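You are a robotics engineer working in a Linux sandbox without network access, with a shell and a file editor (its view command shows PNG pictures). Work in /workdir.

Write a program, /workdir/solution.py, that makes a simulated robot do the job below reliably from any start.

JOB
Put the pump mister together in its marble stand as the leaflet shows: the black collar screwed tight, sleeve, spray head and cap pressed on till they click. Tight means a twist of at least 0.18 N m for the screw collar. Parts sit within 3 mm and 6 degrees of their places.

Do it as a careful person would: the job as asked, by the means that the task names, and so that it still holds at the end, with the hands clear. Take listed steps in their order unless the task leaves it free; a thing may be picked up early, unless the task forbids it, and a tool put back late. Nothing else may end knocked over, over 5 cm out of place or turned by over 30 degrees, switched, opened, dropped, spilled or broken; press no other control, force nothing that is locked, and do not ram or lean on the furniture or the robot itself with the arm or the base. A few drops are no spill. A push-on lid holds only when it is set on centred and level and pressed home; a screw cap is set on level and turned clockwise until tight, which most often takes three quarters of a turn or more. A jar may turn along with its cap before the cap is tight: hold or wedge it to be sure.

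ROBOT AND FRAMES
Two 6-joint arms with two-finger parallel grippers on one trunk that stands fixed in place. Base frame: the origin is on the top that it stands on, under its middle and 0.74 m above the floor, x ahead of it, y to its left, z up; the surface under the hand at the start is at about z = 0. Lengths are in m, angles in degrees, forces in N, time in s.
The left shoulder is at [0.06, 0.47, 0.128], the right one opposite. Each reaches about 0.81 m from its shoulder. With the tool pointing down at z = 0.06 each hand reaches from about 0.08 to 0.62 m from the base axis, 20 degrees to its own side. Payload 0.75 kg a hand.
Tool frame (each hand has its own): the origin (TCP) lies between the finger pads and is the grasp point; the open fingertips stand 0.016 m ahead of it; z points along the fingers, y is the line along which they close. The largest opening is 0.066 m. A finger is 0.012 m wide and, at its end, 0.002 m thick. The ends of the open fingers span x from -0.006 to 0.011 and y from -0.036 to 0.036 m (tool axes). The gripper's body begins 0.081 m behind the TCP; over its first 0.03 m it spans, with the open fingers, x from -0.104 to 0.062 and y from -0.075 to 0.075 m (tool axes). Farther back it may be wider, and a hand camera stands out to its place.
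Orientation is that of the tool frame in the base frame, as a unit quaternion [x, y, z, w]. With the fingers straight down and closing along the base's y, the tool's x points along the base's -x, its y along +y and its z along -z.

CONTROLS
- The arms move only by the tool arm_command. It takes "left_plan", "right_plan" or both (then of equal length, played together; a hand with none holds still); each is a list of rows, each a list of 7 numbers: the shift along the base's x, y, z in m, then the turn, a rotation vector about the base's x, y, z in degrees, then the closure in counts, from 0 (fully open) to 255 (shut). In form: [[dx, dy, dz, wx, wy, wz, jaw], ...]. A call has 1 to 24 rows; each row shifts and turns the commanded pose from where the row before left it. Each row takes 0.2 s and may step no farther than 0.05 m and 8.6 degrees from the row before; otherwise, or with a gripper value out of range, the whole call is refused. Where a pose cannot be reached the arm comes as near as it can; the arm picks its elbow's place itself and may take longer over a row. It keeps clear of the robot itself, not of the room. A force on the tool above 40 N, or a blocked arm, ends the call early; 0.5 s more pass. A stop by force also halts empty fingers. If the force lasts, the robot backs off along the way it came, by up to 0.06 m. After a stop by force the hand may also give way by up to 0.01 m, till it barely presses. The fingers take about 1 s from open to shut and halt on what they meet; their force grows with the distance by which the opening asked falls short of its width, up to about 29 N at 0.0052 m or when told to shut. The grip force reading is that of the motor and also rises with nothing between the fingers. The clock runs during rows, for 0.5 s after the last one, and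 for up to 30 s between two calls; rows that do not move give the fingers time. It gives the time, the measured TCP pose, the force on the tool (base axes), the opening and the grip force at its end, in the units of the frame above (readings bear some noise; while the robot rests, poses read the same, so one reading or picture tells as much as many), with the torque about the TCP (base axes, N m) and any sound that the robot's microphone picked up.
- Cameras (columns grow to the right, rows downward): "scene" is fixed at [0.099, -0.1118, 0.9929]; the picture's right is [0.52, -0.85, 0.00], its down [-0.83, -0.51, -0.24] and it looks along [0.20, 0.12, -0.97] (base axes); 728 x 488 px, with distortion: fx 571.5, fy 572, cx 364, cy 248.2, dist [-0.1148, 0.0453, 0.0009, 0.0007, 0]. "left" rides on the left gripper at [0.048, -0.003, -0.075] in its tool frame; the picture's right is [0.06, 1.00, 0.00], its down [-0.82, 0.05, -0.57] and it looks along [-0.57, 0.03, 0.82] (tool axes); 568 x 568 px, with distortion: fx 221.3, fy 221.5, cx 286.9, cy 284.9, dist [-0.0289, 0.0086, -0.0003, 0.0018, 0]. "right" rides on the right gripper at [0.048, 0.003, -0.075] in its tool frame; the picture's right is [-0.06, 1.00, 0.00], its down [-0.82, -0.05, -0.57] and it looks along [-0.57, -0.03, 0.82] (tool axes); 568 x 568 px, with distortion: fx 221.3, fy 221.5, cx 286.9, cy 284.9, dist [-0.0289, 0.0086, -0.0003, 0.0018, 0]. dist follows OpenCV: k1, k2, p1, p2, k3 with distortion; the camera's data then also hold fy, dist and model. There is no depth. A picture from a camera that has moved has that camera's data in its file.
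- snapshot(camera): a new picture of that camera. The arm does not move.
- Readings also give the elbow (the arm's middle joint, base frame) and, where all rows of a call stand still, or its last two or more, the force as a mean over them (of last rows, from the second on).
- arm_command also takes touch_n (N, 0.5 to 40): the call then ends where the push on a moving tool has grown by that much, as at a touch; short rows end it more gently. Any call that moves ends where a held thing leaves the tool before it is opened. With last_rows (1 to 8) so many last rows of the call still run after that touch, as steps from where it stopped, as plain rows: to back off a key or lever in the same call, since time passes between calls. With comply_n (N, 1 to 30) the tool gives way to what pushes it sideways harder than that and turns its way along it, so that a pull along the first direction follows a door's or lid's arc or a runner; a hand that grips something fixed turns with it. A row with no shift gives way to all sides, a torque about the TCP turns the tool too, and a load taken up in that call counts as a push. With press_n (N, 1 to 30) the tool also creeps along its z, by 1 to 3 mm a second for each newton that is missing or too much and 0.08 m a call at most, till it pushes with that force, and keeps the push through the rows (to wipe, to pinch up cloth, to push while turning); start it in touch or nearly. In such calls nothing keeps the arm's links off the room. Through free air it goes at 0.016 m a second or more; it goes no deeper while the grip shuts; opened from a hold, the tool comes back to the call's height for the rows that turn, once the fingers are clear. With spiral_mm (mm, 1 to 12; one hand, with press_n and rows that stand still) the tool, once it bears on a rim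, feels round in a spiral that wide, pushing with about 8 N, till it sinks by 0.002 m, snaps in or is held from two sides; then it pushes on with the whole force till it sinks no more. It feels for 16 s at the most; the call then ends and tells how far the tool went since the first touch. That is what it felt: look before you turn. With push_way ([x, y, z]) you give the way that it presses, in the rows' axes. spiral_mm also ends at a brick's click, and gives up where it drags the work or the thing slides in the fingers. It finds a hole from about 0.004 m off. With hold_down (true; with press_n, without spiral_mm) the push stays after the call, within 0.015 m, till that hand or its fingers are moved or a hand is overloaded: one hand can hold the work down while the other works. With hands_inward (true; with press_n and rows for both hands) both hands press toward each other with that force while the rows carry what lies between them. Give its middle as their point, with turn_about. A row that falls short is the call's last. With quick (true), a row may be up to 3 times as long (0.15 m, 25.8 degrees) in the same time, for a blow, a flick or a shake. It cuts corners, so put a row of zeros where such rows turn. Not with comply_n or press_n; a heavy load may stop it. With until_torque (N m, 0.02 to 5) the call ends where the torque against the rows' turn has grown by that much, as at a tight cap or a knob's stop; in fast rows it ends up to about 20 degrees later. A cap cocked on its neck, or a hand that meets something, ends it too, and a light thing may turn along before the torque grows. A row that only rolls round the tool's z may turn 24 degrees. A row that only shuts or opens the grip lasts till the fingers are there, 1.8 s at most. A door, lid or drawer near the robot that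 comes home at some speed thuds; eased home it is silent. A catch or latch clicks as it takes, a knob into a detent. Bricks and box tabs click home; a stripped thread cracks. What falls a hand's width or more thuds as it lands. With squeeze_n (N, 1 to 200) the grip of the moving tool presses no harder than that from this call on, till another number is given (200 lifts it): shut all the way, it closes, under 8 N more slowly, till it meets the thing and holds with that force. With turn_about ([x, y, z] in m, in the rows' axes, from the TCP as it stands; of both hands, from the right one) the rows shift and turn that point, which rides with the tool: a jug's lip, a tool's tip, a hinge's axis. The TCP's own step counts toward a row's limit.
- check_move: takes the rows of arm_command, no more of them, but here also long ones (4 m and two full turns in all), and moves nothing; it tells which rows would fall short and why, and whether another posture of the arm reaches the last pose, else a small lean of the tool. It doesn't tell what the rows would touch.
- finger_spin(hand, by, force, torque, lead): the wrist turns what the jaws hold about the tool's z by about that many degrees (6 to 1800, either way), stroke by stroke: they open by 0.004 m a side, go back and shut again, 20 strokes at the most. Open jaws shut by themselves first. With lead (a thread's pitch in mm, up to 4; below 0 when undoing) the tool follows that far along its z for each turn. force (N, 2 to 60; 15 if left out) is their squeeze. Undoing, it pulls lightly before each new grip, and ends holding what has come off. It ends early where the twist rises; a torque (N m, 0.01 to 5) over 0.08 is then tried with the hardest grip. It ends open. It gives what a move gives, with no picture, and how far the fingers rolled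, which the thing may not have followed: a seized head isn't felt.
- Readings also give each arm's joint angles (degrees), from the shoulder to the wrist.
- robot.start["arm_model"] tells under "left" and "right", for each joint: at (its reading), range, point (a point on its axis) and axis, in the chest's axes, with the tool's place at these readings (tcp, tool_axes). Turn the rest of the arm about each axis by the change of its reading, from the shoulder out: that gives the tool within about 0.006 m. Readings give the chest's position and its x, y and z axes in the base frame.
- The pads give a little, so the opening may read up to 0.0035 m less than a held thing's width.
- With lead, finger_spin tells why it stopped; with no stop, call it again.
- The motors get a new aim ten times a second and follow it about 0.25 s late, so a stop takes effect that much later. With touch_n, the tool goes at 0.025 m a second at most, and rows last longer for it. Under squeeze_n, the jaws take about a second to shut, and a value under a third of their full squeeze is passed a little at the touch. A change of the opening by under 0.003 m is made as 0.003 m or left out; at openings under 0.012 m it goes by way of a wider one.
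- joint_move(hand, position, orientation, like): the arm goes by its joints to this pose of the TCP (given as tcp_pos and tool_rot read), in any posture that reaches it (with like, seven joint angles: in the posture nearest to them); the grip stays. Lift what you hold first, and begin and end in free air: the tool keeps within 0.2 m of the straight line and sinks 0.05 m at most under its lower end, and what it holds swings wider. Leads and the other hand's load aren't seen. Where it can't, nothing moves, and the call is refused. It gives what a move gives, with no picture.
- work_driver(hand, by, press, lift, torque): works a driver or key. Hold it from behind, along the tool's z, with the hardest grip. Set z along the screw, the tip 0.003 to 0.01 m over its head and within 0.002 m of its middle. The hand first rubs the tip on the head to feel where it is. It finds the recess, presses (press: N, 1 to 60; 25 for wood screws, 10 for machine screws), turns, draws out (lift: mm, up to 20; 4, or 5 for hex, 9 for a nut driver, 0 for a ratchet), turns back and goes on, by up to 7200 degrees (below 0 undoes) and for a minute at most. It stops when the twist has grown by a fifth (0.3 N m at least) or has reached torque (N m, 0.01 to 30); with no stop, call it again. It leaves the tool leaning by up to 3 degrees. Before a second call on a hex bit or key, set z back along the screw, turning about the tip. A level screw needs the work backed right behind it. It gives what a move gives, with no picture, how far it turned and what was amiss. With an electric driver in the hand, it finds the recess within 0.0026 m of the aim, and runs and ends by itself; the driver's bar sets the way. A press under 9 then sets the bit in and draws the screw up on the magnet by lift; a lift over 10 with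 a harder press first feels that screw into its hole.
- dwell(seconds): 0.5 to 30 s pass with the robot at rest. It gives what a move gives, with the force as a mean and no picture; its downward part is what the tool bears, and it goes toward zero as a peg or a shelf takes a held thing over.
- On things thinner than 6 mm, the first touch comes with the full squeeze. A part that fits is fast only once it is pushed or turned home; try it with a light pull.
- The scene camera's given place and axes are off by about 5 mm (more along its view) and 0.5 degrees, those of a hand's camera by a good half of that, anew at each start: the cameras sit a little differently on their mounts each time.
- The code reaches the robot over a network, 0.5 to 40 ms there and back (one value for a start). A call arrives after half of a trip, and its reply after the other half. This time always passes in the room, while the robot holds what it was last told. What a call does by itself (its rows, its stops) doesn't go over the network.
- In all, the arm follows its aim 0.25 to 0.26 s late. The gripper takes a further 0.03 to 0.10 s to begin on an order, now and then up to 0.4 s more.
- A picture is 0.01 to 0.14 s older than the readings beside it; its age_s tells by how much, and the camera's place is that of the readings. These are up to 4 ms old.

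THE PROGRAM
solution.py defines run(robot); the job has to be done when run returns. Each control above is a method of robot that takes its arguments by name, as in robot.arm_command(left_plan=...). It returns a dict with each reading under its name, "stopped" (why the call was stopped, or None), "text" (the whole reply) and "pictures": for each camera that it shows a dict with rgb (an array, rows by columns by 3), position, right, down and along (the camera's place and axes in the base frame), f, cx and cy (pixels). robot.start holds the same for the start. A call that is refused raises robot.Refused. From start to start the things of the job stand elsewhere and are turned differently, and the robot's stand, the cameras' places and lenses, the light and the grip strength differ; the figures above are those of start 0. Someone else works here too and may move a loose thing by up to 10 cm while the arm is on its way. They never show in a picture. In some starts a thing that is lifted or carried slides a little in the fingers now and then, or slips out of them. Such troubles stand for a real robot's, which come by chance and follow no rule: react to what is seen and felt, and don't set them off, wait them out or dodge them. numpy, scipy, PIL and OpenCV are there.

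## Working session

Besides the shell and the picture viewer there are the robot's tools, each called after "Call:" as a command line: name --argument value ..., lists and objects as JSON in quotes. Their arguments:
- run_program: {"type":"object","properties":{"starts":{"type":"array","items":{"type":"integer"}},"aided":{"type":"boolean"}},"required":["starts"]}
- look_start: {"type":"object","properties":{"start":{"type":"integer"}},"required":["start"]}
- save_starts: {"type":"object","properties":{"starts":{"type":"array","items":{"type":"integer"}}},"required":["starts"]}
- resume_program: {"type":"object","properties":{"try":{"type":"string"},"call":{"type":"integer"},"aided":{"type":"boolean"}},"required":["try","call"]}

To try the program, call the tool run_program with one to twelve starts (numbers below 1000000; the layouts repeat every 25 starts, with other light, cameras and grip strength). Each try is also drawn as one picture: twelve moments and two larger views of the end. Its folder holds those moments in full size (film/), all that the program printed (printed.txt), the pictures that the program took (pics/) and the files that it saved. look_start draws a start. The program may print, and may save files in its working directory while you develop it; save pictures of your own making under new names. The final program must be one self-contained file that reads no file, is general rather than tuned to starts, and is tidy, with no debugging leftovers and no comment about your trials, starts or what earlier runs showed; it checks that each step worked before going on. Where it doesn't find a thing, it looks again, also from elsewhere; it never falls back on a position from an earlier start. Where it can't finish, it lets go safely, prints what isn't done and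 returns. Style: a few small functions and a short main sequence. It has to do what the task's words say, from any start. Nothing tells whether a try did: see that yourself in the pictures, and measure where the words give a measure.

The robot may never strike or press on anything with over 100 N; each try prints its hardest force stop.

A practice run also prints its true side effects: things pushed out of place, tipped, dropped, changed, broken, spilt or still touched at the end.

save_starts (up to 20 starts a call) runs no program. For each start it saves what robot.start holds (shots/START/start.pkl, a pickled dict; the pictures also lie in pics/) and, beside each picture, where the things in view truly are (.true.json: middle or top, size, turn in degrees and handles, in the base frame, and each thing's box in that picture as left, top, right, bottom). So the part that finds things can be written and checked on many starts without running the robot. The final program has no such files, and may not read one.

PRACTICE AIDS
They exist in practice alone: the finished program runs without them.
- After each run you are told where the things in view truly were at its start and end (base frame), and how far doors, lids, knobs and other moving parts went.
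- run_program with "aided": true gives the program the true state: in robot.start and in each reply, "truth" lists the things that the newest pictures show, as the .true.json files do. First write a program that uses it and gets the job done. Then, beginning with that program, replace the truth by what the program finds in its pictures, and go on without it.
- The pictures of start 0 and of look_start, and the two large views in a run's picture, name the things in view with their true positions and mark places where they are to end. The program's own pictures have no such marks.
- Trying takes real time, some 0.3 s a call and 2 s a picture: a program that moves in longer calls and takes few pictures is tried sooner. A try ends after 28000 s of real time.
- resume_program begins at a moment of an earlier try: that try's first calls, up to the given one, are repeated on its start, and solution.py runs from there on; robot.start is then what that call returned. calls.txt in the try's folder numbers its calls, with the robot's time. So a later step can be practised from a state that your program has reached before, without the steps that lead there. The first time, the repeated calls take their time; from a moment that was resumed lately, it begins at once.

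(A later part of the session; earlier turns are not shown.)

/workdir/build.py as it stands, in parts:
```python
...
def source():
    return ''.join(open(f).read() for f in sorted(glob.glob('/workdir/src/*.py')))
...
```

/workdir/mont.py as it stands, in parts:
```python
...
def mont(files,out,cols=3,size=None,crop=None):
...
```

```bash
cd /workdir; cat src/e_shape.py src/f_parts.py
```

```text
# ---------------------------------------------------------------- shapes and their edges

def section(height, width, corner=None, count=48):
    """Points round a circle, or round a square with rounded corners, and their normals."""
    outward = turn(Z, (np.arange(count) + 0.5) * 2 * np.pi / count)[:, :3, 0]
    corner = width if corner is None else corner
    points = (width - corner) * np.clip(2.2 * outward, -1, 1) + corner * outward + height * Z
    return points, outward


class Shape:
    """A solid of stacked sections, each given as height, half width and corner radius in mm."""

    def __init__(self, outline, holes=()):
        self.outline = np.array([(*row, row[1])[:3] for row in outline]) * MM
        self.height, self.radius = np.ptp(self.outline[:, 0]), self.outline[:, 1].max()
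        self.square = bool((self.outline[:, 1] > self.outline[:, 2]).any())
        heights, widths = self.outline.T[:2]
        levels = np.linspace(heights[0], heights[-1])
        self.middle = Z * np.average(levels, weights=np.interp(levels, heights, widths) ** 2)
        # Tilt and height of the middle when it stands, stands on its head and lies.
        tilts = np.arange(60, 120.1, 0.5)[:, None] * DEG
        depths = (widths * np.sin(tilts) + (self.middle[2] - heights) * np.cos(tilts)).max(1)
        self.rests = [(0, self.middle[2] - heights[0]), (np.pi, heights[-1] - self.middle[2]),
                      (tilts[depths.argmin(), 0], depths.min())]
        rings = [section(*row) for row in (*self.outline, *np.array(holes) * MM)]
        self.points, self.outward = map(np.concatenate, zip(*rings))
        self.along = np.concatenate([unit(np.roll(p, -1, 0) - np.roll(p, 1, 0)) for p, _ in rings])
        self.hole = np.arange(len(self.points)) >= 48 * len(outline)
        walls = [section(*row) for low, high in zip(self.outline, self.outline[1:])
                 if abs(high[1] - low[1]) < (high[0] - low[0]) / 4
                 for row in np.linspace(low, high, int((high[0] - low[0]) / (1.5 * MM)))[1:-1]]
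        self.walls = np.array(walls).swapaxes(0, 1)

    def resting(self, spot, yaw, rest):
        """The pose in which it rests in one of its three ways, with its middle over a spot."""
        tilt, height = self.rests[rest]
        return shift(spot + Z * height) @ turn(Z, yaw) @ turn(Y, tilt) @ shift(-self.middle)

    def distance(self, points):
        """Roughly how far points in the shape's own frame lie outside it."""
        heights, z = self.outline[:, 0], points[..., 2]
        width, corner = (np.interp(z, heights, self.outline[:, k]) for k in (1, 2))
        beyond = np.maximum(np.abs(points[..., :2]) - (width - corner)[..., None], 0)
        return np.maximum.reduce([norm(beyond, axis=-1) - corner, heights[0] - z, z - heights[-1]])

    def crosses(self, starts, rays):
        """Which rays, in the shape's own frame, pass through it ahead of their start."""
        size = norm([self.height / 2, 1.42 * self.radius])
        closest = ((Z * (self.outline[0, 0] + self.height / 2) - starts) * rays).sum(1)
        lengths = np.maximum(closest[:, None] + np.linspace(-size, size, 40), 1.5 * MM)
        probes = starts[:, None] + lengths[..., None] * rays[:, None]
        return (self.distance(probes) < -0.15 * MM).any(1)

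    def edges(self, eye):
        """Rims and sides seen from a point: places, normals, directions, and which are outline."""
        points, outward = self.walls
        rays = points - eye
        bearing = np.arctan2(np.cross(-eye, rays)[..., 2], rays[..., :2] @ -eye[:2])
        pick = np.tile(np.arange(len(points)), 2), np.r_[bearing.argmin(1), bearing.argmax(1)]
        points, outward = np.r_[self.points, points[pick]], np.r_[self.outward, outward[pick]]
        along = np.r_[self.along, np.tile(Z, (len(pick[0]), 1))]
        hole = np.r_[self.hole, np.zeros(len(pick[0]), bool)]
        rays = unit(eye - points)
        seen = ~self.crosses(points, rays)
        outline = ~self.crosses(points + 0.8 * MM * outward - 0.1 * rays, rays) & ~hole
        return points[seen], outward[seen], along[seen], outline[seen], hole[seen]


# ---------------------------------------------------------------- the parts

ANY_EDGE = 0.12     # what an edge is worth if it lacks the colour sought; with that colour, 1 more


# Each colour gives 0 to 1 for a pixel's tint.
def teal(red, yellow, light):
    return ramp(0.55 * yellow - red, 0.05, 0.2)


def orange(red, yellow, light):
    return ramp(red, 0.3, 0.45) * ramp(yellow, 0.2, 0.35)


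def gold(red, yellow, light):
    return ramp(yellow - 1.5 * red, 0.03, 0.12) * ramp(yellow, 0.25, 0.35)


def pink(red, yellow, light):
    return ramp(red - yellow, 0.12, 0.28) * ramp(yellow, 0.3, 0.2)


def black(red, yellow, light):
    return ramp(light, -0.35, -0.65) * ramp(np.hypot(red, yellow), 0.35, 0.2)


def white(red, yellow, light):
    """In the shade it may pass for the board's grey, but never for the bush's hole."""
    chroma = np.hypot(red, yellow)
    hole = np.maximum(ramp(light, -0.7, -0.9), ramp(red, 0.3, 0.45))
    return ramp(light, 0.1, 0.26) * ramp(chroma, 0.2, 0.1) - ANY_EDGE * hole


@dataclass(eq=False)
class Part:
    """What a part looks like, how it is handled, and what is known of it."""
    name: str
    shape: Shape
    colour: object = None
    grip: float = 0             # height on the part at which the pads hold it, mm
    bite: float = 0             # how far the fingertips reach past that point, mm
    seat: float = 0             # height of its foot over the stand's foot when in place, mm
    entry: float = 0            # how far above its seat it begins to pass the work, mm
    inside: float = 0           # how far above its seat it is past all that it can catch on, mm
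    fastening: str = ""         # "screw" or "snap"
    drag: float = 0             # friction on its way in, N
    sway: float = 0.7           # how far it may turn between the pads, degrees
    pose: np.ndarray = None     # of the middle of its foot; None while it is not known
    fast: bool = False          # it has clicked or come tight
    done: bool = False
    failed: list = field(default_factory=list)      # arm and pitch of each grasp that went wrong

    @property
    def centre(self):
        return carry(self.pose, self.shape.middle)

    @property
    def width(self):
        return 2 * np.interp(self.grip * MM, *self.shape.outline.T[:2])

    @property
    def hang(self):
        """How far it may come to hang below the pads if it slides and swings in the hand."""
        return np.hypot(self.grip * MM, self.shape.radius) + 12 * MM


def make_parts():
    """The mister's parts in the leaflet's order."""
    bottle = [(0, 21.9, 4.5), (70.3, 21.9, 4.5), (72, 20.4, 3), (74.5, 10.9), (87, 10.9)]
    bush = [(0, 6.5), (9, 7.5), (9, 11.3), (16, 11.3)]
    pump = [(0, 1.9), (58, 1.9), (63, 4.6), (81.5, 4.6), *PUMP_HEAD]
    sleeve = [(0, 19.9), (4, 19.9), (4, 16.2), (36, 16.2)]
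    return [
        Part("bottle", Shape(bottle, [(87, 8.4)]), teal,
             grip=47, bite=12, seat=13, entry=23, inside=6, sway=1.5),
        Part("neck bush", Shape(bush, [(14.8, 5)]), orange,
             grip=13, bite=3.5, seat=91, entry=9, inside=6.5),
        Part("pump", Shape(pump), white,
             grip=98.5, bite=6, seat=27, entry=80, inside=8, sway=3),
        Part("collar", Shape([(0, 14.3), (30, 14.3)], [(0, 12), (30, 4.1)]), black,
             grip=21, bite=9, seat=87.5, entry=43.5, inside=13, fastening="screw"),
        Part("sleeve", Shape(sleeve, [(0, 15), (36, 8.75)]), gold,
             grip=18, bite=10, seat=85, entry=46, inside=12, fastening="snap"),
        Part("spray head", Shape([(0, 7.2), (15.3, 7.2), (16, 6.5)], [(0.4, 3.3)]), pink,
             grip=11, bite=3.5, seat=122.3, entry=8.7, inside=4, fastening="snap", drag=5.5),
        Part("cap", Shape([(0, 20), (56.6, 20)], [(0, 17.5)]), white,
             grip=34, bite=12, seat=89, entry=49.5, inside=12, fastening="snap"),
    ]


STAND = Shape([(0, 60, 8), (36, 60, 8)], [(35.5, 23, 1)])
# The holder and what it leaves to be seen of the pump, both measured from the pump's foot.
HOLDER = Shape([(-6, 15, 2), (80, 15, 2)])
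PUMP_HEAD = [(81.5, 10), (88.5, 10), (88.5, 2.7), (104, 2.7)]
PUMP_TOP = Shape(PUMP_HEAD)


# ---------------------------------------------------------------- measuring by edges

# How far a fit may shift (mm) and turn (degrees) a thing along and about its pivot's axes.
ANYWHERE = np.array([8, 8, 8, 10, 10, 10])
RESTING = np.array([4, 4, 0.2, 0.2, 0.2, 5])
ON_WORK = np.array([0.5, 0.5, 4, 0.3, 0.3, 0.3])
SHIFTED = np.array([3, 3, 0.5, 0.01, 0.01, 0.7])


def match_edges(cell, part, view, reach):
    """For each edge in view: slope along a twist, miss in pixels, weight, clearness, outline."""
    local, outward, along, outline, hole = part.shape.edges(carry(inv(part.pose), view.eye))
    points, rotation = carry(part.pose, local), part.pose[:3, :3]
    pixels, normals = view.across(points, outward @ rotation.T, along @ rotation.T)
    seen = view.sees(pixels) & ~blocked(cell, points, view.eye, part) & (outline | (reach < 5))
    if not seen.any():
        return np.zeros((0, 6)), *np.zeros((4, 0))
    points, normals, outline = points[seen], normals[seen], outline[seen]
    offsets, slope, inner, outer = profiles(view.rgb, pixels[seen], normals, reach)
    own, beyond = part.colour(*view.tint(inner)), part.colour(*view.tint(outer))
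    favour = np.where(outline[:, None], own * (1 - 0.7 * beyond), np.maximum(own, beyond))
    favour = np.where(hole[seen, None], beyond * (slope.sum(-1) > 0), favour)
    miss, worth = peaks(offsets, norm(slope, axis=-1) / view.grey.mean(), favour + ANY_EDGE)
    weight = np.minimum(8 * part.shape.radius / norm(points - view.eye, axis=1), 1)
    return view.leverage(points, normals), miss, weight, ramp(worth, 0.004, 0.02), outline


def blocked(cell, points, eye, part=None):
    """Which points lie behind some other thing as seen from the eye."""
    result = np.zeros(len(points), bool)
    for other in cell.obstacles(part):
        frame = inv(other.pose)
        starts = carry(frame, points)
        result |= other.shape.crosses(starts, unit(carry(frame, eye) - starts))
    return result


def fit(cell, parts, views, reaches, doubt=ANYWHERE, pivot=None):
    """Move parts as one till their edges match the views.

    Returns the share of the edges that were found, and the evidence for this pose.
    """
    pivot = shift(parts[-1].centre) if pivot is None else pivot
    firsts = [part.pose for part in parts]
    # Blur makes things look fatter or thinner, so each view's outline may be off as a whole.
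    prior = np.diag(np.r_[doubt * np.repeat([MM, DEG], 3), np.full(len(views), 0.6)] ** -2)
    twist = np.zeros(len(prior))
    for reach in reaches:
        edges = [match_edges(cell, part, view, reach) for view in views for part in parts]
        which = np.repeat(np.arange(len(edges)) // len(parts), [len(each[1]) for each in edges])
        design, miss, weight, clear, outline = map(np.concatenate, zip(*edges))
        design = np.c_[design @ adjoint(pivot), np.eye(len(views))[which] * outline[:, None]]
        step, _ = robust_step(design, miss, prior, twist, reach, weight * clear)
        twist[:6] += step[:6]
        for part, first in zip(parts, firsts):
            part.pose = pivot @ nudge(twist[:6]) @ inv(pivot) @ first
    found = weight @ (clear * ramp(np.abs(miss - design @ step), 1.3, 0.7))
    return found / (weight.sum() + 3), found - 0.5 * weight.sum()


# ---------------------------------------------------------------- finding

def colour_vote(part, views, grid):
    """For each point of a grid, the share of the views that show the part's colour there."""
    total, seeing = np.zeros((2,) + grid.shape[:-1])
    for view in views:
        pixels = view.project(grid)
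        own = part.colour(*view.tint(view.rgb)).astype(np.float32)
        seen = view.sees(pixels)
        total += seen * sample(own, pixels.reshape(-1, *pixels.shape[2:])).reshape(seen.shape)
        seeing += seen
    return total / (seeing + 0.5)


def barred(cell, part, grid):
    """Where a part cannot be: on the leaflet, in the air or inside another thing."""
    x, y, _ = np.moveaxis(carry(inv(cell.fixture("board")), grid), -1, 0)
    leaflet = (x > BOARD_SIZE[0] / 2 + 5 * MM) & (np.abs(y) < LEAFLET_SPAN)
    top = 0.02 + (2 * part.shape.radius if part is cell.pump else part.shape.outline[-1, 0])
    off_stand = norm((grid - cell.stand.pose[:3, 3])[..., :2], axis=-1) > 0.08
    return leaflet | (off_stand & (grid[..., 2] > top)) | (clearance(cell, grid, part) < 3 * MM)


def blobs(cell, part, views, count=6):
    """Places at which the views agree on a patch of the part's colour and size."""
    grid = np.mgrid[0.02:0.6:0.005, -0.5:0.42:0.005, 0.008:0.17:0.011].transpose(3, 1, 2, 0)
    vote, blur = colour_vote(part, views, grid), np.array([0, 1, 1]) * part.shape.radius / 0.005
    score = gaussian_filter(vote, blur / 3) - gaussian_filter(vote, 1.5 * blur)
    excluded = barred(cell, part, grid)
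    vote[excluded] = score[excluded] = 0
    span = np.clip(0.6 * part.shape.height, 1.2 * part.shape.radius, 2.4 * part.shape.radius)
    for _ in range(count):
        best = np.unravel_index(score.argmax(), score.shape)
        if score[best] < 0.1:
            break
        spot, mass = grid[best], np.maximum(vote - 0.7 * vote[best], 0)
        for _ in range(3):
            near = norm(grid - spot, axis=-1) < span
            spot = np.average(grid[near], 0, mass[near] + 1e-9)
        yield spot
        score[norm((grid - grid[best])[..., :2], axis=-1) < span + 0.02] = 0


def rest_poses(cell, part, spot):
    """The ways in which a part may stand or lie at a spot."""
    shape, floor = part.shape, floor_under(cell, spot)
    if shape is PUMP_TOP:
        return [shift(spot - Z * height * MM) for height in (84, 90)]
    spot = np.r_[spot[:2], floor]
    if part is cell.pump:
        return [shape.resting(spot, yaw, 2) for yaw in np.arange(0, 360, 12) * DEG]
    upright = np.arange(4 if shape.square else 1) * np.pi / 8
    return ([shape.resting(spot, yaw, rest) for yaw in upright for rest in (0, 1)]
            + [shape.resting(spot, yaw, 2) for yaw in np.arange(0, 360, 30) * DEG])


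def odd_poses(cell, part, spot):
    """The ways in which a part may lean on other things at a spot."""
    return [shift(spot) @ turn(Z, yaw) @ turn(Y, tilt) @ turn(Z, spin) @ shift(-part.shape.middle)
            for tilt in np.arange(0, 181, 30) * DEG
            for yaw in np.linspace(0, 2 * np.pi, int(12 * np.sin(tilt)) + 1, endpoint=False)
            for spin in np.arange(3 if part.shape.square else 1) * 30 * DEG]


def floor_under(cell, spot):
    """Height of the table, the board or the stand under a point."""
    floor = 0
    for name, size in (("board", BOARD_SIZE), ("stand", STAND_SIZE)):
        if (np.abs(carry(inv(cell.fixture(name)), spot)[:2]) < size[:2] / 2).all():
            floor += size[2]
    return floor


def nearest_views(cell, part, views, spot, count):
    """The views that show a spot best."""
    probes = spot + part.shape.radius * np.r_[np.eye(3), -np.eye(3)[:2], [0 * Z]]

    def worth(view):
        clear = view.sees(view.project(probes)) & ~blocked(cell, probes, view.eye, part)
        return clear.mean() ** 2 / norm(view.eye - spot)
    return sorted(views, key=worth)[-count:]


def possible(cell, part):
    """Whether a part is in a socket, or else clear of the table and of the other things."""
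    points = carry(part.pose, part.shape.points)
    free = np.minimum(points[:, 2], distance_to_things(cell, points, part)).min()
    return free > -6 * MM or depth(cell, part, part.pose) > 0


def choose_pose(cell, part, views, poses, *freedom):
    """Fit each of these poses; returns share, evidence and pose of the most convincing."""
    for reaches in ((10, 6, 3), (5, 3, 2, 2)):
        fits = [(0, -np.inf, None)]
        for part.pose in poses:
            share, evidence = fit(cell, [part], views, reaches, *freedom)
            if freedom or possible(cell, part):
                fits.append((share, evidence, part.pose))
        fits.sort(key=lambda each: -each[1])
        poses = [each[2] for each in fits[:-1][:3]]
    part.pose = fits[0][2]
    return fits[0]


def search(cell, part, views, *guessers):
    """Look for a part in these views; its pose stays None if it isn't there."""
    best, spots = (0.5, 0, None), list(blobs(cell, part, views))
    for guesser, count in zip(guessers, (6, 2)):
        for spot in spots[:count]:
            if best[0] < 0.7:
                near = nearest_views(cell, part, views, spot, 4)
                best = max(best, choose_pose(cell, part, near, guesser(cell, part, spot)),
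                           key=lambda each: each[0])
        if best[0] > 0.58:
            break
    part.pose = None if best[2] is None else settled(cell, part, best[2])


def settled(cell, part, at):
    """A measured pose, set exactly on its support if it nearly rests there."""
    shape, centre = part.shape, carry(at, part.shape.middle)
    tilt, azimuth = np.arccos(np.clip(at[2, 2], -1, 1)), heading(at[:3, 2])
    spin = heading((turn(Y, -tilt) @ turn(Z, -azimuth) @ at)[:3, 0]) if shape.square else 0
    for (rest, height), tolerance in zip(shape.rests, (10, 10, 4)):
        if abs(tilt - rest) < tolerance * DEG:
            tilt, height = rest, height + floor_under(cell, centre)
            if abs(centre[2] - height) < 3 * MM:
                centre[2] = height
    return shift(centre) @ turn(Z, azimuth) @ turn(Y, tilt) @ turn(Z, spin) @ shift(-shape.middle)


def flipped(part):
    """The part's pose with its two ends swapped."""
    middle = shift(Z * part.shape.height / 2)
    return part.pose @ middle @ turn(X, np.pi) @ inv(middle)


def open_at_top(cell, cup, views):
    """Whether a cup's opening, which is darker than its rim, is at the end taken for its top."""
    votes, radii = 0, np.array([0.93, 0.6]) * cup.shape.radius
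    for sign, height in ((-1, 0), (1, cup.shape.height)):
        rim, inside = (carry(cup.pose, section(height, radius)[0]) for radius in radii)
        for view in views:
            facing = sign * cup.pose[:3, 2] @ unit(view.eye - rim.mean(0))
            pixels = view.project(np.array([rim, inside]))
            seen = view.sees(pixels).all(0) & ~blocked(cell, rim, view.eye, cup)
            contrast = -np.diff(np.log(sample(view.light, pixels) + 1), axis=0)[0]
            votes += sign * max(facing - 0.3, 0) * np.clip(contrast[seen] - 0.06, -0.1, 0.1).sum()
    return votes > 0


def place_of(cell, part):
    """A part's pose in the finished mister."""
    return cell.stand.pose @ shift(Z * part.seat * MM)


def over_seat(cell, part):
    """How far a part is above its seat, in mm; infinite unless it is in line with it."""
    offset = carry(inv(place_of(cell, part)), part.pose[:3, 3]) / MM
    return offset[2] if norm(offset[:2]) < 9 and part.pose[2, 2] > 0.98 else np.inf


def match_work(cell, views, reaches, doubt):
    """Move the work from where it was surveyed to where these views show it, if they do."""
    cell.stand.pose = cell.fixture("stand")
    for part in cell.work()[1:]:
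        part.pose = place_of(cell, part)
    return fit(cell, cell.work(), views, reaches, doubt)[0] > 0.35


def check_seat(cell, part, views):
    """Look for a part on the work; it is done if it is on its seat, and fast if it has to be."""
    known = part.pose
    poses = [shift(Z * height * MM) @ place_of(cell, part) for height in (0, 0.6 * part.inside)]
    if choose_pose(cell, part, views, poses, ON_WORK)[0] < 0.45:
        part.pose = known
    elif abs(over_seat(cell, part)) < (3.5 * part.fast if part.fastening else 5):
        part.pose, part.done = place_of(cell, part), True
    return part.done


def find_work(cell, views):
    """Find the stand, where it was or else anew, and see how far the mister has got."""
    for anew in (not cell.guess, True):
        if anew:
            find_fixtures(cell, views)
        pocket = carry(cell.fixture("stand"), Z * STAND_SIZE)
        near = nearest_views(cell, cell.stand, views, pocket, 6)
        if match_work(cell, near, (15, 10, 6, 4, 2, 2), RESTING):
            (x, y, _), yaw = cell.stand.pose[:3, 3], heading(cell.stand.pose[:3, 0])
            cell.guess["stand"], cell.error[45:] = shift([x, y, BOARD_SIZE[2]]) @ turn(Z, yaw), 0
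            return check_seat(cell, cell.todo()[0], near)
    raise Trouble("the stand is not to be seen")


def find_holder(cell, views):
    """Look for the pump standing in its holder, which shows where that is, too."""
    top, known = Part("pump", PUMP_TOP, white), cell.holder.pose
    cell.holder.pose = None
    search(cell, top, views, rest_poses)
    if top.pose is not None and top.pose[2, 3] < BOARD_SIZE[2] + 0.015:
        known = cell.pump.pose = pose(cell.fixture("board")[:3, :3], top.pose[:3, 3])
    cell.holder.pose = known


def find_parts(cell):
    """Survey the table and find all that is still loose, where it was last or elsewhere."""
    views = survey(cell)
    find_work(cell, views)
    for part in cell.todo():
        if part.pose is not None:
            near = nearest_views(cell, part, views, part.centre, 4)
            if fit(cell, [part], near, (6, 4, 2, 2), RESTING)[0] < 0.55:
                part.pose = None
    if cell.pump.pose is None:
        find_holder(cell, views)
    for part in cell.todo():
        if part.pose is None:
            search(cell, part, views, rest_poses, odd_poses)
    if cell.cap.pose is not None and open_at_top(cell, cell.cap, views):
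        cell.cap.pose = flipped(cell.cap)
    cell.known = True
```

```bash
cd /workdir; python3 -c "import build; open('solution.py','w').write(build.source())"; cp solution.py old/solution_040.py; cp -r src old/src_040; python3 -c "import solution; print('ok')"; wc -l solution.py
```

```text
ok
1586 solution.py
```

Call:
run_program --starts '[112,113,114,115,116,117,118,119,120,121,122,123]'

```text
start 112: the program ran to its end; ended at 520 s after 327 calls; force stops 0; side effects: none; picture: runs/040_start112/film.png
truly, at the start (base frame, m): square mister bottle middle [0.38, 0.237, 0.022], turned -121.0 degrees; neck bush middle [0.431, 0.114, 0.02], turned 164.0 degrees; spray pump middle [0.425, 0.065, 0.07], turned 90.0 degrees; screw collar middle [0.242, -0.163, 0.027], turned 161.0 degrees; gold sleeve middle [0.439, -0.08, 0.03], turned 113.0 degrees; spray head middle [0.433, -0.308, 0.008], turned 170.0 degrees; tall mister cap middle [0.316, -0.204, 0.041], turned 31.0 degrees; marble mister stand middle [0.34, -0.06, 0.03], turned -90.0 degrees; mister work board middle [0.35, -0.06, 0.049], turned -90.0 degrees; mister leaflet middle [0.61, -0.06, 0.133], turned -90.0 degrees
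truly, at the end (base frame, m): square mister bottle middle [0.34, -0.06, 0.069], turned 0.0 degrees; neck bush middle [0.34, -0.06, 0.111], turned 160.0 degrees; spray pump middle [0.341, -0.06, 0.091], turned 75.0 degrees; screw collar middle [0.34, -0.06, 0.114], turned 177.0 degrees; gold sleeve middle [0.34, -0.06, 0.115], turned 148.0 degrees; spray head middle [0.341, -0.06, 0.142], turned 155.0 degrees; tall mister cap middle [0.34, -0.06, 0.13], turned 40.0 degrees; black sock tray middle [0.285, -0.525, 0.018], turned -90.0 degrees; marble mister stand middle [0.34, -0.06, 0.03], turned -90.0 degrees; mister work board middle [0.35, -0.06, 0.049], turned -90.0 degrees
Not done: nothing

start 113: the program ran to its end; ended at 512 s after 320 calls; force stops 0; side effects: none; picture: runs/040_start113/film.png
truly, at the start (base frame, m): square mister bottle middle [0.234, -0.033, 0.056], turned 118.0 degrees; neck bush middle [0.373, 0.075, 0.02], turned 93.0 degrees; spray pump middle [0.425, 0.065, 0.07], turned 90.0 degrees; screw collar middle [0.251, -0.169, 0.027], turned 167.0 degrees; gold sleeve middle [0.383, -0.24, 0.03], turned 110.0 degrees; spray head middle [0.206, -0.26, 0.02], turned 16.0 degrees; tall mister cap middle [0.388, 0.157, 0.041], turned -52.0 degrees; marble mister stand middle [0.34, -0.06, 0.03], turned -90.0 degrees; mister work board middle [0.35, -0.06, 0.049], turned -90.0 degrees; mister leaflet middle [0.61, -0.06, 0.133], turned -90.0 degrees; black sock tray middle [0.285, -0.525, 0.018], turned -90.0 degrees
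truly, at the end (base frame, m): square mister bottle middle [0.34, -0.06, 0.069], turned 180.0 degrees; gold sleeve middle [0.34, -0.06, 0.115], turned 130.0 degrees; tall mister cap middle [0.34, -0.06, 0.13], turned -73.0 degrees; black sock tray middle [0.285, -0.525, 0.018], turned -90.0 degrees; marble mister stand middle [0.34, -0.06, 0.03], turned -90.0 degrees; mister work board middle [0.35, -0.06, 0.049], turned -90.0 degrees
Not done: nothing

start 114: the program ran to its end; ended at 545 s after 339 calls; force stops 0; side effects: none; picture: runs/040_start114/film.png
truly, at the start (base frame, m): square mister bottle middle [0.323, 0.208, 0.048], turned 129.0 degrees; neck bush middle [0.467, 0.126, 0.02], turned 30.0 degrees; spray pump middle [0.425, 0.065, 0.07], turned 90.0 degrees; screw collar middle [0.243, 0.003, 0.027], turned 117.0 degrees; gold sleeve middle [0.368, -0.166, 0.03], turned 179.0 degrees; spray head middle [0.312, 0.062, 0.02], turned 60.0 degrees; tall mister cap middle [0.453, -0.047, 0.041], turned -138.0 degrees; marble mister stand middle [0.34, -0.06, 0.03], turned -90.0 degrees; mister work board middle [0.35, -0.06, 0.049], turned -90.0 degrees; mister leaflet middle [0.614, -0.045, 0.133], turned -91.0 degrees
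truly, at the end (base frame, m): square mister bottle middle [0.34, -0.061, 0.069], turned -90.0 degrees; neck bush middle [0.34, -0.06, 0.111], turned 29.0 degrees; spray pump middle [0.341, -0.06, 0.091], turned 72.0 degrees; gold sleeve middle [0.34, -0.061, 0.115], turned 159.0 degrees; tall mister cap middle [0.34, -0.061, 0.13], turned -140.0 degrees; black sock tray middle [0.285, -0.525, 0.018], turned -90.0 degrees; marble mister stand middle [0.34, -0.06, 0.03], turned -90.0 degrees; mister work board middle [0.35, -0.06, 0.049], turned -90.0 degrees
Not done: nothing

start 115: the program ran to its end; ended at 506 s after 321 calls; force stops 0; side effects: none; picture: runs/040_start115/film.png
truly, at the start (base frame, m): square mister bottle middle [0.277, 0.157, 0.056], turned -156.0 degrees; neck bush middle [0.464, 0.117, 0.02], turned -84.0 degrees; spray pump middle [0.425, 0.065, 0.07], turned 90.0 degrees; screw collar middle [0.244, -0.211, 0.027], turned -17.0 degrees; gold sleeve middle [0.464, -0.064, 0.03], turned 7.0 degrees; spray head middle [0.21, -0.122, 0.02], turned -65.0 degrees; tall mister cap middle [0.317, -0.165, 0.041], turned -6.0 degrees; marble mister stand middle [0.34, -0.06, 0.03], turned -90.0 degrees; mister work board middle [0.35, -0.06, 0.049], turned -90.0 degrees; mister leaflet middle [0.61, -0.06, 0.133], turned -90.0 degrees; black sock tray middle [0.285, -0.525, 0.018], turned -90.0 degrees
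truly, at the end (base frame, m): square mister bottle middle [0.34, -0.06, 0.069], turned -180.0 degrees; neck bush middle [0.341, -0.06, 0.111], turned -60.0 degrees; spray pump middle [0.341, -0.059, 0.091], turned 75.0 degrees; screw collar middle [0.34, -0.06, 0.114], turned -21.0 degrees; gold sleeve middle [0.34, -0.06, 0.115], turned 16.0 degrees; spray head middle [0.341, -0.059, 0.142], turned -75.0 degrees; tall mister cap middle [0.34, -0.06, 0.13], turned 7.0 degrees; black sock tray middle [0.285, -0.525, 0.018], turned -90.0 degrees; marble mister stand middle [0.34, -0.06, 0.03], turned -90.0 degrees; mister work board middle [0.35, -0.06, 0.049], turned -90.0 degrees
Not done: nothing

start 116: the program ran to its end; ended at 567 s after 353 calls; force stops 0; side effects: none; picture: runs/040_start116/film.png
truly, at the start (base frame, m): square mister bottle middle [0.297, 0.199, 0.044], turned -99.0 degrees; neck bush middle [0.37, 0.049, 0.02], turned -42.0 degrees; spray pump middle [0.425, 0.065, 0.07], turned 90.0 degrees; screw collar middle [0.232, -0.25, 0.027], turned 17.0 degrees; gold sleeve middle [0.393, -0.232, 0.03], turned 33.0 degrees; spray head middle [0.239, -0.348, 0.007], turned -173.0 degrees; tall mister cap middle [0.326, -0.163, 0.041], turned -18.0 degrees; marble mister stand middle [0.34, -0.06, 0.03], turned -90.0 degrees; mister work board middle [0.35, -0.06, 0.049], turned -90.0 degrees; mister leaflet middle [0.613, -0.09, 0.133], turned -90.0 degrees; black sock tray middle [0.285, -0.525, 0.018], turned -90.0 degrees
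truly, at the end (base frame, m): square mister bottle middle [0.34, -0.059, 0.069], turned -180.0 degrees; neck bush middle [0.341, -0.059, 0.111], turned -84.0 degrees; spray pump middle [0.341, -0.059, 0.091], turned 75.0 degrees; screw collar middle [0.34, -0.06, 0.114], turned 16.0 degrees; gold sleeve middle [0.34, -0.059, 0.115], turned 45.0 degrees; spray head middle [0.341, -0.059, 0.142], turned 168.0 degrees; tall mister cap middle [0.34, -0.059, 0.13], turned -2.0 degrees; black sock tray middle [0.285, -0.525, 0.018], turned -90.0 degrees; marble mister stand middle [0.34, -0.06, 0.03], turned -90.0 degrees; mister work board middle [0.35, -0.06, 0.049], turned -90.0 degrees
Not done: nothing

start 117: the program ran to its end; ended at 536 s after 347 calls; force stops 0; side effects: none; picture: runs/040_start117/film.png
truly, at the start (base frame, m): square mister bottle middle [0.328, 0.195, 0.044], turned -175.0 degrees; neck bush middle [0.392, 0.159, 0.02], turned 21.0 degrees; spray pump middle [0.425, 0.065, 0.07], turned 90.0 degrees; screw collar middle [0.234, -0.092, 0.027], turned -90.0 degrees; gold sleeve middle [0.342, -0.218, 0.03], turned -104.0 degrees; spray head middle [0.278, -0.35, 0.008], turned -77.0 degrees; tall mister cap middle [0.459, -0.273, 0.041], turned -179.0 degrees; marble mister stand middle [0.34, -0.06, 0.03], turned -90.0 degrees; mister work board middle [0.35, -0.06, 0.049], turned -90.0 degrees; mister leaflet middle [0.611, -0.061, 0.133], turned -90.0 degrees; black sock tray middle [0.285, -0.525, 0.018], turned -90.0 degrees
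truly, at the end (base frame, m): square mister bottle middle [0.34, -0.06, 0.069], turned -180.0 degrees; neck bush middle [0.341, -0.06, 0.111], turned 0.0 degrees; spray pump middle [0.341, -0.06, 0.091], turned 77.0 degrees; screw collar middle [0.34, -0.06, 0.114], turned -111.0 degrees; gold sleeve middle [0.34, -0.06, 0.115], turned -89.0 degrees; spray head middle [0.341, -0.06, 0.142], turned -48.0 degrees; tall mister cap middle [0.34, -0.06, 0.13], turned -149.0 degrees; black sock tray middle [0.285, -0.525, 0.018], turned -90.0 degrees; marble mister stand middle [0.34, -0.06, 0.03], turned -90.0 degrees; mister work board middle [0.35, -0.06, 0.049], turned -90.0 degrees
Not done: nothing

start 118: the program ran to its end; ended at 514 s after 328 calls; force stops 0; side effects: none; picture: runs/040_start118/film.png
truly, at the start (base frame, m): square mister bottle middle [0.243, 0.059, 0.056], turned -118.0 degrees; neck bush middle [0.373, 0.124, 0.02], turned 111.0 degrees; spray pump middle [0.425, 0.065, 0.07], turned 90.0 degrees; screw collar middle [0.261, -0.26, 0.027], turned 168.0 degrees; gold sleeve middle [0.36, 0.039, 0.03], turned -106.0 degrees; spray head middle [0.225, -0.078, 0.02], turned 124.0 degrees; tall mister cap middle [0.43, -0.158, 0.041], turned 81.0 degrees; marble mister stand middle [0.34, -0.06, 0.03], turned -90.0 degrees; mister work board middle [0.35, -0.06, 0.049], turned -90.0 degrees; mister leaflet middle [0.61, -0.06, 0.133], turned -90.0 degrees; black sock tray middle [0.285, -0.525, 0.018], turned -90.0 degrees
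truly, at the end (base frame, m): square mister bottle middle [0.34, -0.06, 0.069], turned -90.0 degrees; spray pump middle [0.339, -0.059, 0.091], turned 73.0 degrees; screw collar middle [0.34, -0.06, 0.114], turned 176.0 degrees; gold sleeve middle [0.34, -0.06, 0.115], turned -133.0 degrees; spray head middle [0.339, -0.059, 0.142], turned 116.0 degrees; tall mister cap middle [0.34, -0.06, 0.13], turned 99.0 degrees; black sock tray middle [0.285, -0.525, 0.018], turned -90.0 degrees; marble mister stand middle [0.34, -0.06, 0.03], turned -90.0 degrees; mister work board middle [0.35, -0.06, 0.049], turned -90.0 degrees
Not done: nothing

start 119: the program ran to its end; ended at 537 s after 339 calls; force stops 0; side effects: none; picture: runs/040_start119/film.png
truly, at the start (base frame, m): square mister bottle middle [0.337, 0.208, 0.048], turned -41.0 degrees; neck bush middle [0.465, 0.061, 0.02], turned -117.0 degrees; spray pump middle [0.425, 0.065, 0.07], turned 90.0 degrees; screw collar middle [0.366, -0.349, 0.015], turned -15.0 degrees; gold sleeve middle [0.349, -0.191, 0.03], turned -8.0 degrees; spray head middle [0.197, -0.248, 0.008], turned -142.0 degrees; tall mister cap middle [0.36, 0.055, 0.041], turned -162.0 degrees; marble mister stand middle [0.34, -0.06, 0.03], turned -90.0 degrees; mister work board middle [0.35, -0.06, 0.049], turned -90.0 degrees; mister leaflet middle [0.609, -0.045, 0.133], turned -90.0 degrees; black sock tray middle [0.285, -0.525, 0.018], turned -90.0 degrees
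truly, at the end (base frame, m): square mister bottle middle [0.34, -0.061, 0.069], turned 180.0 degrees; neck bush middle [0.34, -0.062, 0.111], turned -57.0 degrees; spray pump middle [0.34, -0.061, 0.091], turned 78.0 degrees; gold sleeve middle [0.34, -0.061, 0.115], turned 15.0 degrees; spray head middle [0.34, -0.062, 0.142], turned -81.0 degrees; tall mister cap middle [0.34, -0.061, 0.13], turned -166.0 degrees; black sock tray middle [0.285, -0.525, 0.018], turned -90.0 degrees; marble mister stand middle [0.34, -0.06, 0.03], turned -90.0 degrees; mister work board middle [0.35, -0.06, 0.049], turned -90.0 degrees
Not done: nothing

start 120: the program ran to its end; ended at 525 s after 333 calls; force stops 0; side effects: none; picture: runs/040_start120/film.png
truly, at the start (base frame, m): square mister bottle middle [0.284, 0.237, 0.022], turned 6.0 degrees; neck bush middle [0.447, 0.107, 0.02], turned -144.0 degrees; spray pump middle [0.425, 0.065, 0.07], turned 90.0 degrees; screw collar middle [0.26, -0.342, 0.015], turned -54.0 degrees; gold sleeve middle [0.423, -0.219, 0.03], turned 157.0 degrees; spray head middle [0.215, -0.125, 0.02], turned -94.0 degrees; tall mister cap middle [0.342, -0.228, 0.041], turned -135.0 degrees; marble mister stand middle [0.34, -0.06, 0.03], turned -90.0 degrees; mister work board middle [0.35, -0.06, 0.049], turned -90.0 degrees; mister leaflet middle [0.61, -0.06, 0.133], turned -90.0 degrees
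truly, at the end (base frame, m): square mister bottle middle [0.34, -0.06, 0.069], turned -90.0 degrees; neck bush middle [0.34, -0.06, 0.111], turned -120.0 degrees; spray pump middle [0.34, -0.06, 0.091], turned 65.0 degrees; screw collar middle [0.34, -0.06, 0.114], turned -33.0 degrees; gold sleeve middle [0.34, -0.06, 0.115], turned -179.0 degrees; spray head middle [0.34, -0.06, 0.142], turned -101.0 degrees; tall mister cap middle [0.34, -0.06, 0.13], turned -121.0 degrees; black sock tray middle [0.285, -0.525, 0.018], turned -90.0 degrees; marble mister stand middle [0.34, -0.06, 0.03], turned -90.0 degrees; mister work board middle [0.35, -0.06, 0.049], turned -90.0 degrees
Not done: nothing

start 121: the program ran to its end; ended at 553 s after 336 calls; force stops 0; side effects: none; picture: runs/040_start121/film.png
truly, at the start (base frame, m): square mister bottle middle [0.385, 0.249, 0.022], turned -162.0 degrees; neck bush middle [0.475, 0.097, 0.02], turned -124.0 degrees; spray pump middle [0.425, 0.065, 0.07], turned 90.0 degrees; screw collar middle [0.22, -0.174, 0.027], turned -88.0 degrees; gold sleeve middle [0.363, -0.247, 0.03], turned -152.0 degrees; spray head middle [0.415, -0.299, 0.008], turned -47.0 degrees; tall mister cap middle [0.342, 0.122, 0.041], turned -54.0 degrees; marble mister stand middle [0.34, -0.06, 0.03], turned -90.0 degrees; mister work board middle [0.35, -0.06, 0.049], turned -90.0 degrees; mister leaflet middle [0.611, -0.058, 0.133], turned -90.0 degrees
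truly, at the end (base frame, m): square mister bottle middle [0.341, -0.061, 0.069], turned 90.0 degrees; gold sleeve middle [0.341, -0.061, 0.115], turned -133.0 degrees; tall mister cap middle [0.341, -0.061, 0.13], turned -53.0 degrees; black sock tray middle [0.285, -0.525, 0.018], turned -90.0 degrees; marble mister stand middle [0.34, -0.06, 0.03], turned -90.0 degrees; mister work board middle [0.35, -0.06, 0.049], turned -90.0 degrees
Not done: nothing

start 122: the program ran to its end; ended at 510 s after 330 calls; force stops 0; side effects: none; picture: runs/040_start122/film.png
truly, at the start (base frame, m): square mister bottle middle [0.244, -0.032, 0.056], turned -174.0 degrees; neck bush middle [0.464, -0.187, 0.02], turned -141.0 degrees; spray pump middle [0.425, 0.065, 0.07], turned 90.0 degrees; screw collar middle [0.412, -0.334, 0.015], turned 41.0 degrees; gold sleeve middle [0.452, -0.1, 0.03], turned -151.0 degrees; spray head middle [0.252, -0.276, 0.02], turned -57.0 degrees; tall mister cap middle [0.448, -0.029, 0.041], turned 24.0 degrees; marble mister stand middle [0.34, -0.06, 0.03], turned -90.0 degrees; mister work board middle [0.35, -0.06, 0.049], turned -90.0 degrees; mister leaflet middle [0.612, -0.053, 0.133], turned -90.0 degrees
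truly, at the end (base frame, m): square mister bottle middle [0.34, -0.06, 0.069], turned -180.0 degrees; neck bush middle [0.34, -0.061, 0.111], turned -121.0 degrees; spray pump middle [0.34, -0.061, 0.091], turned 74.0 degrees; gold sleeve middle [0.34, -0.06, 0.115], turned -180.0 degrees; spray head middle [0.34, -0.061, 0.142], turned -48.0 degrees; tall mister cap middle [0.34, -0.06, 0.13], turned 39.0 degrees; black sock tray middle [0.285, -0.525, 0.018], turned -90.0 degrees; marble mister stand middle [0.34, -0.06, 0.03], turned -90.0 degrees; mister work board middle [0.35, -0.06, 0.049], turned -90.0 degrees
Not done: nothing

start 123: the program ran to its end; ended at 905 s after 555 calls; force stops 0; side effects: none; picture: runs/040_start123/film.png
truly, at the start (base frame, m): square mister bottle middle [0.198, 0.219, 0.022], turned -154.0 degrees; neck bush middle [0.387, 0.15, 0.02], turned -150.0 degrees; spray pump middle [0.425, 0.065, 0.07], turned 90.0 degrees; screw collar middle [0.328, -0.333, 0.015], turned 9.0 degrees; gold sleeve middle [0.468, -0.269, 0.03], turned -78.0 degrees; spray head middle [0.414, -0.342, 0.008], turned 30.0 degrees; tall mister cap middle [0.481, 0.055, 0.041], turned 90.0 degrees; marble mister stand middle [0.34, -0.06, 0.03], turned -90.0 degrees; mister work board middle [0.35, -0.06, 0.049], turned -90.0 degrees; mister leaflet middle [0.615, -0.073, 0.133], turned -90.0 degrees
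truly, at the end (base frame, m): square mister bottle middle [0.341, -0.061, 0.069], turned 0.0 degrees; gold sleeve middle [0.341, -0.061, 0.115], turned -37.0 degrees; tall mister cap middle [0.341, -0.061, 0.13], turned 6.0 degrees; black sock tray middle [0.286, -0.525, 0.018], turned -90.0 degrees; marble mister stand middle [0.34, -0.061, 0.03], turned -90.0 degrees; mister work board middle [0.35, -0.06, 0.049], turned -90.0 degrees
Looking again, because the fingers did not close on the neck bush.
Looking again, because the sleeve has swung round in the hand.
Not done: nothing
```

View /workdir/runs/040_start123/film.png

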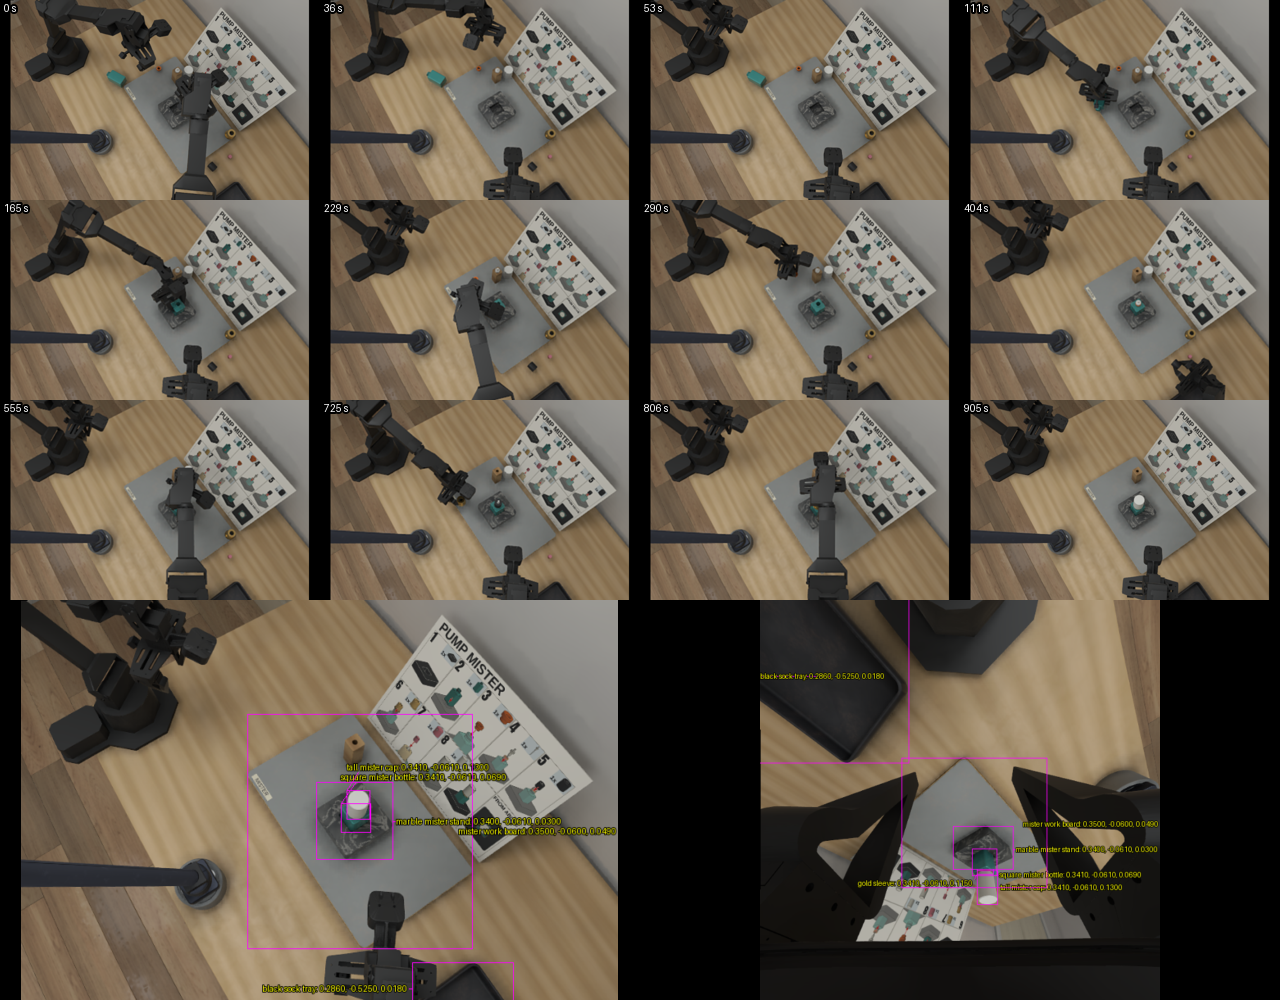

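```bash
cd /workdir; ls runs/040_start123 runs/040_start123/film | head -40; cat runs/040_start123/printed.txt; ls runs/040_start123/pics | wc -l; sed -n 85,135p runs/040_start123/calls.txt | cut -c1-220
```

```text
runs/040_start123:
calls.txt
film
film.png
pics
printed.txt
solution.py

runs/040_start123/film:
00_0s.png
01_36s.png
02_53s.png
03_111s.png
04_165s.png
05_229s.png
06_290s.png
07_404s.png
08_555s.png
09_725s.png
10_806s.png
11_905s.png
Looking again, because the fingers did not close on the neck bush.
Looking again, because the sleeve has swung round in the hand.
Not done: nothing
186
85 156.6 s arm_command
86 157.9 s arm_command
87 159.1 s arm_command
88 160.0 s arm_command
89 160.9 s arm_command
90 165.2 s arm_command
91 166.3 s arm_command
92 167.3 s arm_command
93 168.4 s arm_command
94 169.7 s arm_command
95 173.8 s arm_command
96 173.8 s snapshot
97 175.7 s arm_command
98 177.1 s arm_command
99 182.5 s arm_command
100 183.6 s arm_command
101 183.7 s snapshot
102 185.5 s arm_command
103 187.0 s arm_command
104 188.3 s arm_command
105 189.5 s arm_command
106 190.4 s arm_command
107 191.9 s arm_command
108 193.2 s arm_command
109 195.4 s arm_command
110 198.8 s arm_command
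111 199.9 s arm_command
112 200.6 s arm_command
113 202.8 s arm_command
114 202.8 s snapshot
115 205.9 s arm_command
116 205.9 s snapshot
117 208.5 s arm_command
118 208.5 s snapshot
119 212.1 s arm_command
120 212.1 s snapshot
121 214.8 s arm_command
122 214.9 s snapshot
123 217.6 s arm_command
124 217.7 s snapshot
125 220.4 s arm_command
126 220.4 s snapshot
127 223.2 s arm_command
128 223.2 s snapshot
129 226.6 s arm_command
130 226.6 s snapshot
131 229.2 s arm_command
132 229.2 s snapshot
133 232.3 s arm_command
134 232.3 s snapshot
135 234.9 s arm_command
```

```bash
cd /workdir; ls runs/040_start123/pics | grep png | tr '\n' ' '; echo; grep -n snapshot runs/040_start123/calls.txt | awk '{printf "%s/%s ", $1,$2}'; cat mont.py
```

```text
000_left.png 000_right.png 000_scene.png 004_right.png 006_right.png 009_right.png 011_right.png 014_right.png 016_right.png 019_right.png 021_right.png 025_left.png 027_left.png 030_left.png 032_left.png 035_left.png 037_left.png 040_left.png 042_left.png 045_scene.png 050_left.png 069_left.png 088_left.png 103_left.png 117_left.png 123_left.png 138_right.png 141_right.png 143_right.png 145_right.png 147_right.png 150_right.png 152_right.png 154_right.png 156_right.png 159_right.png 161_right.png 164_left.png 166_left.png 169_left.png 171_left.png 173_left.png 175_left.png 177_left.png 180_left.png 182_left.png 184_left.png 186_left.png 192_left.png 204_left.png 216_left.png 220_left.png 232_left.png 270_left.png 276_right.png 294_right.png 308_right.png 322_right.png 367_right.png 373_right.png 387_right.png 406_right.png 427_right.png 430_right.png 432_right.png 434_right.png 436_right.png 438_right.png 440_right.png 442_right.png 444_right.png 446_right.png 448_right.png 451_left.png 453_left.png 456_left.png 458_left.png 460_left.png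 462_left.png 464_left.png 466_left.png 468_left.png 470_left.png 472_left.png 477_left.png 490_left.png 526_left.png 530_right.png 543_right.png 556_right.png 561_left.png 575_left.png 603_left.png 
3:3/7.0 5:5/9.7 7:7/12.5 9:9/15.3 11:11/18.1 13:13/21.5 15:15/23.8 17:17/27.0 20:20/30.7 22:22/33.5 24:24/36.3 26:26/39.1 28:28/41.9 30:30/45.2 32:32/47.6 34:34/50.8 36:36/53.2 40:40/82.0 55:55/106.5 71:71/132.0 84:84/154.8 96:96/173.8 101:101/183.7 114:114/202.8 116:116/205.9 118:118/208.5 120:120/212.1 122:122/214.9 124:124/217.7 126:126/220.4 128:128/223.2 130:130/226.6 132:132/229.2 134:134/232.3 137:137/237.1 139:139/240.2 141:141/242.8 143:143/246.4 145:145/249.2 147:147/252.0 149:149/254.7 151:151/257.5 153:153/260.9 155:155/263.5 157:157/266.6 162:162/280.0 173:173/296.9 184:184/309.6 188:188/315.6 199:199/332.4 235:235/372.8 240:240/390.1 257:257/420.9 270:270/441.5 283:283/460.3 325:325/551.9 330:330/561.9 344:344/581.6 361:361/617.0 382:382/648.4 384:384/651.5 386:386/654.1 388:388/657.7 390:390/660.4 392:392/663.2 394:394/666.0 396:396/668.8 398:398/672.1 400:400/674.7 402:402/677.9 405:405/682.0 407:407/685.2 409:409/687.7 411:411/691.3 413:413/694.1 415:415/696.9 417:417/699.6 419:419/702.4 421:421/705.8 423:423/708.4 425:425/711.5 430:430/722.8 442:442/741.0 477:477/779.2 481:481/790.1 493:493/808.4 506:506/823.2 511:511/835.8 524:524/863.7 552:552/897.0 import sys,glob
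from PIL import Image, ImageDraw
def mont(files,out,cols=3,size=None,crop=None):
    ims=[Image.open(f).convert('RGB') for f in files]
    if crop: ims=[i.crop(crop) for i in ims]
    if size: ims=[i.resize((size,int(size*i.height/i.width)),Image.LANCZOS) for i in ims]
    w=max(i.width for i in ims); h=max(i.height for i in ims)
    W=Image.new('RGB',(w*min(cols,len(ims)),h*((len(ims)+cols-1)//cols)))
    for k,(i,f) in enumerate(zip(ims,files)):
        ImageDraw.Draw(i).text((4,4),f.split('/')[-1],fill=(255,255,0))
        W.paste(i,((k%cols)*w,(k//cols)*h))
    W.save(out)
if __name__=='__main__':
    mont(sys.argv[2:],'v/a.png',int(sys.argv[1]))
```

```bash
cd /workdir; p=runs/040_start123/pics; python3 -c "
from mont import mont
p='$p/'
mont([p+x+'.png' for x in ['123_left','192_left','204_left','216_left','373_right','387_right','406_right','477_left']],'v/a.png',4,size=420)"; sed -n 101,113p runs/040_start123/calls.txt | cut -c1-200;  sed -n 326,381p runs/040_start123/calls.txt | awk '{printf "%s:%s:%s ", $1,$2,substr($4,1,4)}'
```

```text
101 183.7 s snapshot
102 185.5 s arm_command
103 187.0 s arm_command
104 188.3 s arm_command
105 189.5 s arm_command
106 190.4 s arm_command
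107 191.9 s arm_command
108 193.2 s arm_command
109 195.4 s arm_command
110 198.8 s arm_command
111 199.9 s arm_command
112 200.6 s arm_command
113 202.8 s arm_command
326:553.8:arm_ 327:554.9:arm_ 328:560.4:arm_ 329:561.9:arm_ 330:561.9:snap 331:563.7:arm_ 332:565.1:arm_ 333:566.4:arm_ 334:567.5:arm_ 335:568.4:arm_ 336:569.4:arm_ 337:570.7:arm_ 338:573.0:arm_ 339:577.1:arm_ 340:578.4:arm_ 341:579.6:arm_ 342:580.7:arm_ 343:581.6:arm_ 344:581.6:snap 345:583.7:arm_ 346:584.8:arm_ 347:585.9:arm_ 348:587.1:arm_ 349:588.2:arm_ 350:589.3:arm_ 351:590.5:arm_ 352:591.6:arm_ 353:592.7:arm_ 354:609.5:arm_ 355:610.3:arm_ 356:612.5:arm_ 357:613.6:arm_ 358:614.9:arm_ 359:616.1:arm_ 360:617.0:arm_ 361:617.0:snap 362:619.8:arm_ 363:621.8:arm_ 364:625.2:arm_ 365:626.5:arm_ 366:627.5:arm_ 367:628.4:arm_ 368:629.3:arm_ 369:630.3:arm_ 370:631.2:arm_ 371:632.1:arm_ 372:633.0:arm_ 373:634.0:arm_ 374:634.9:arm_ 375:636.1:arm_ 376:637.4:arm_ 377:639.5:arm_ 378:644.3:arm_ 379:645.5:arm_ 380:646.2:arm_ 381:648.3:arm_ 
```

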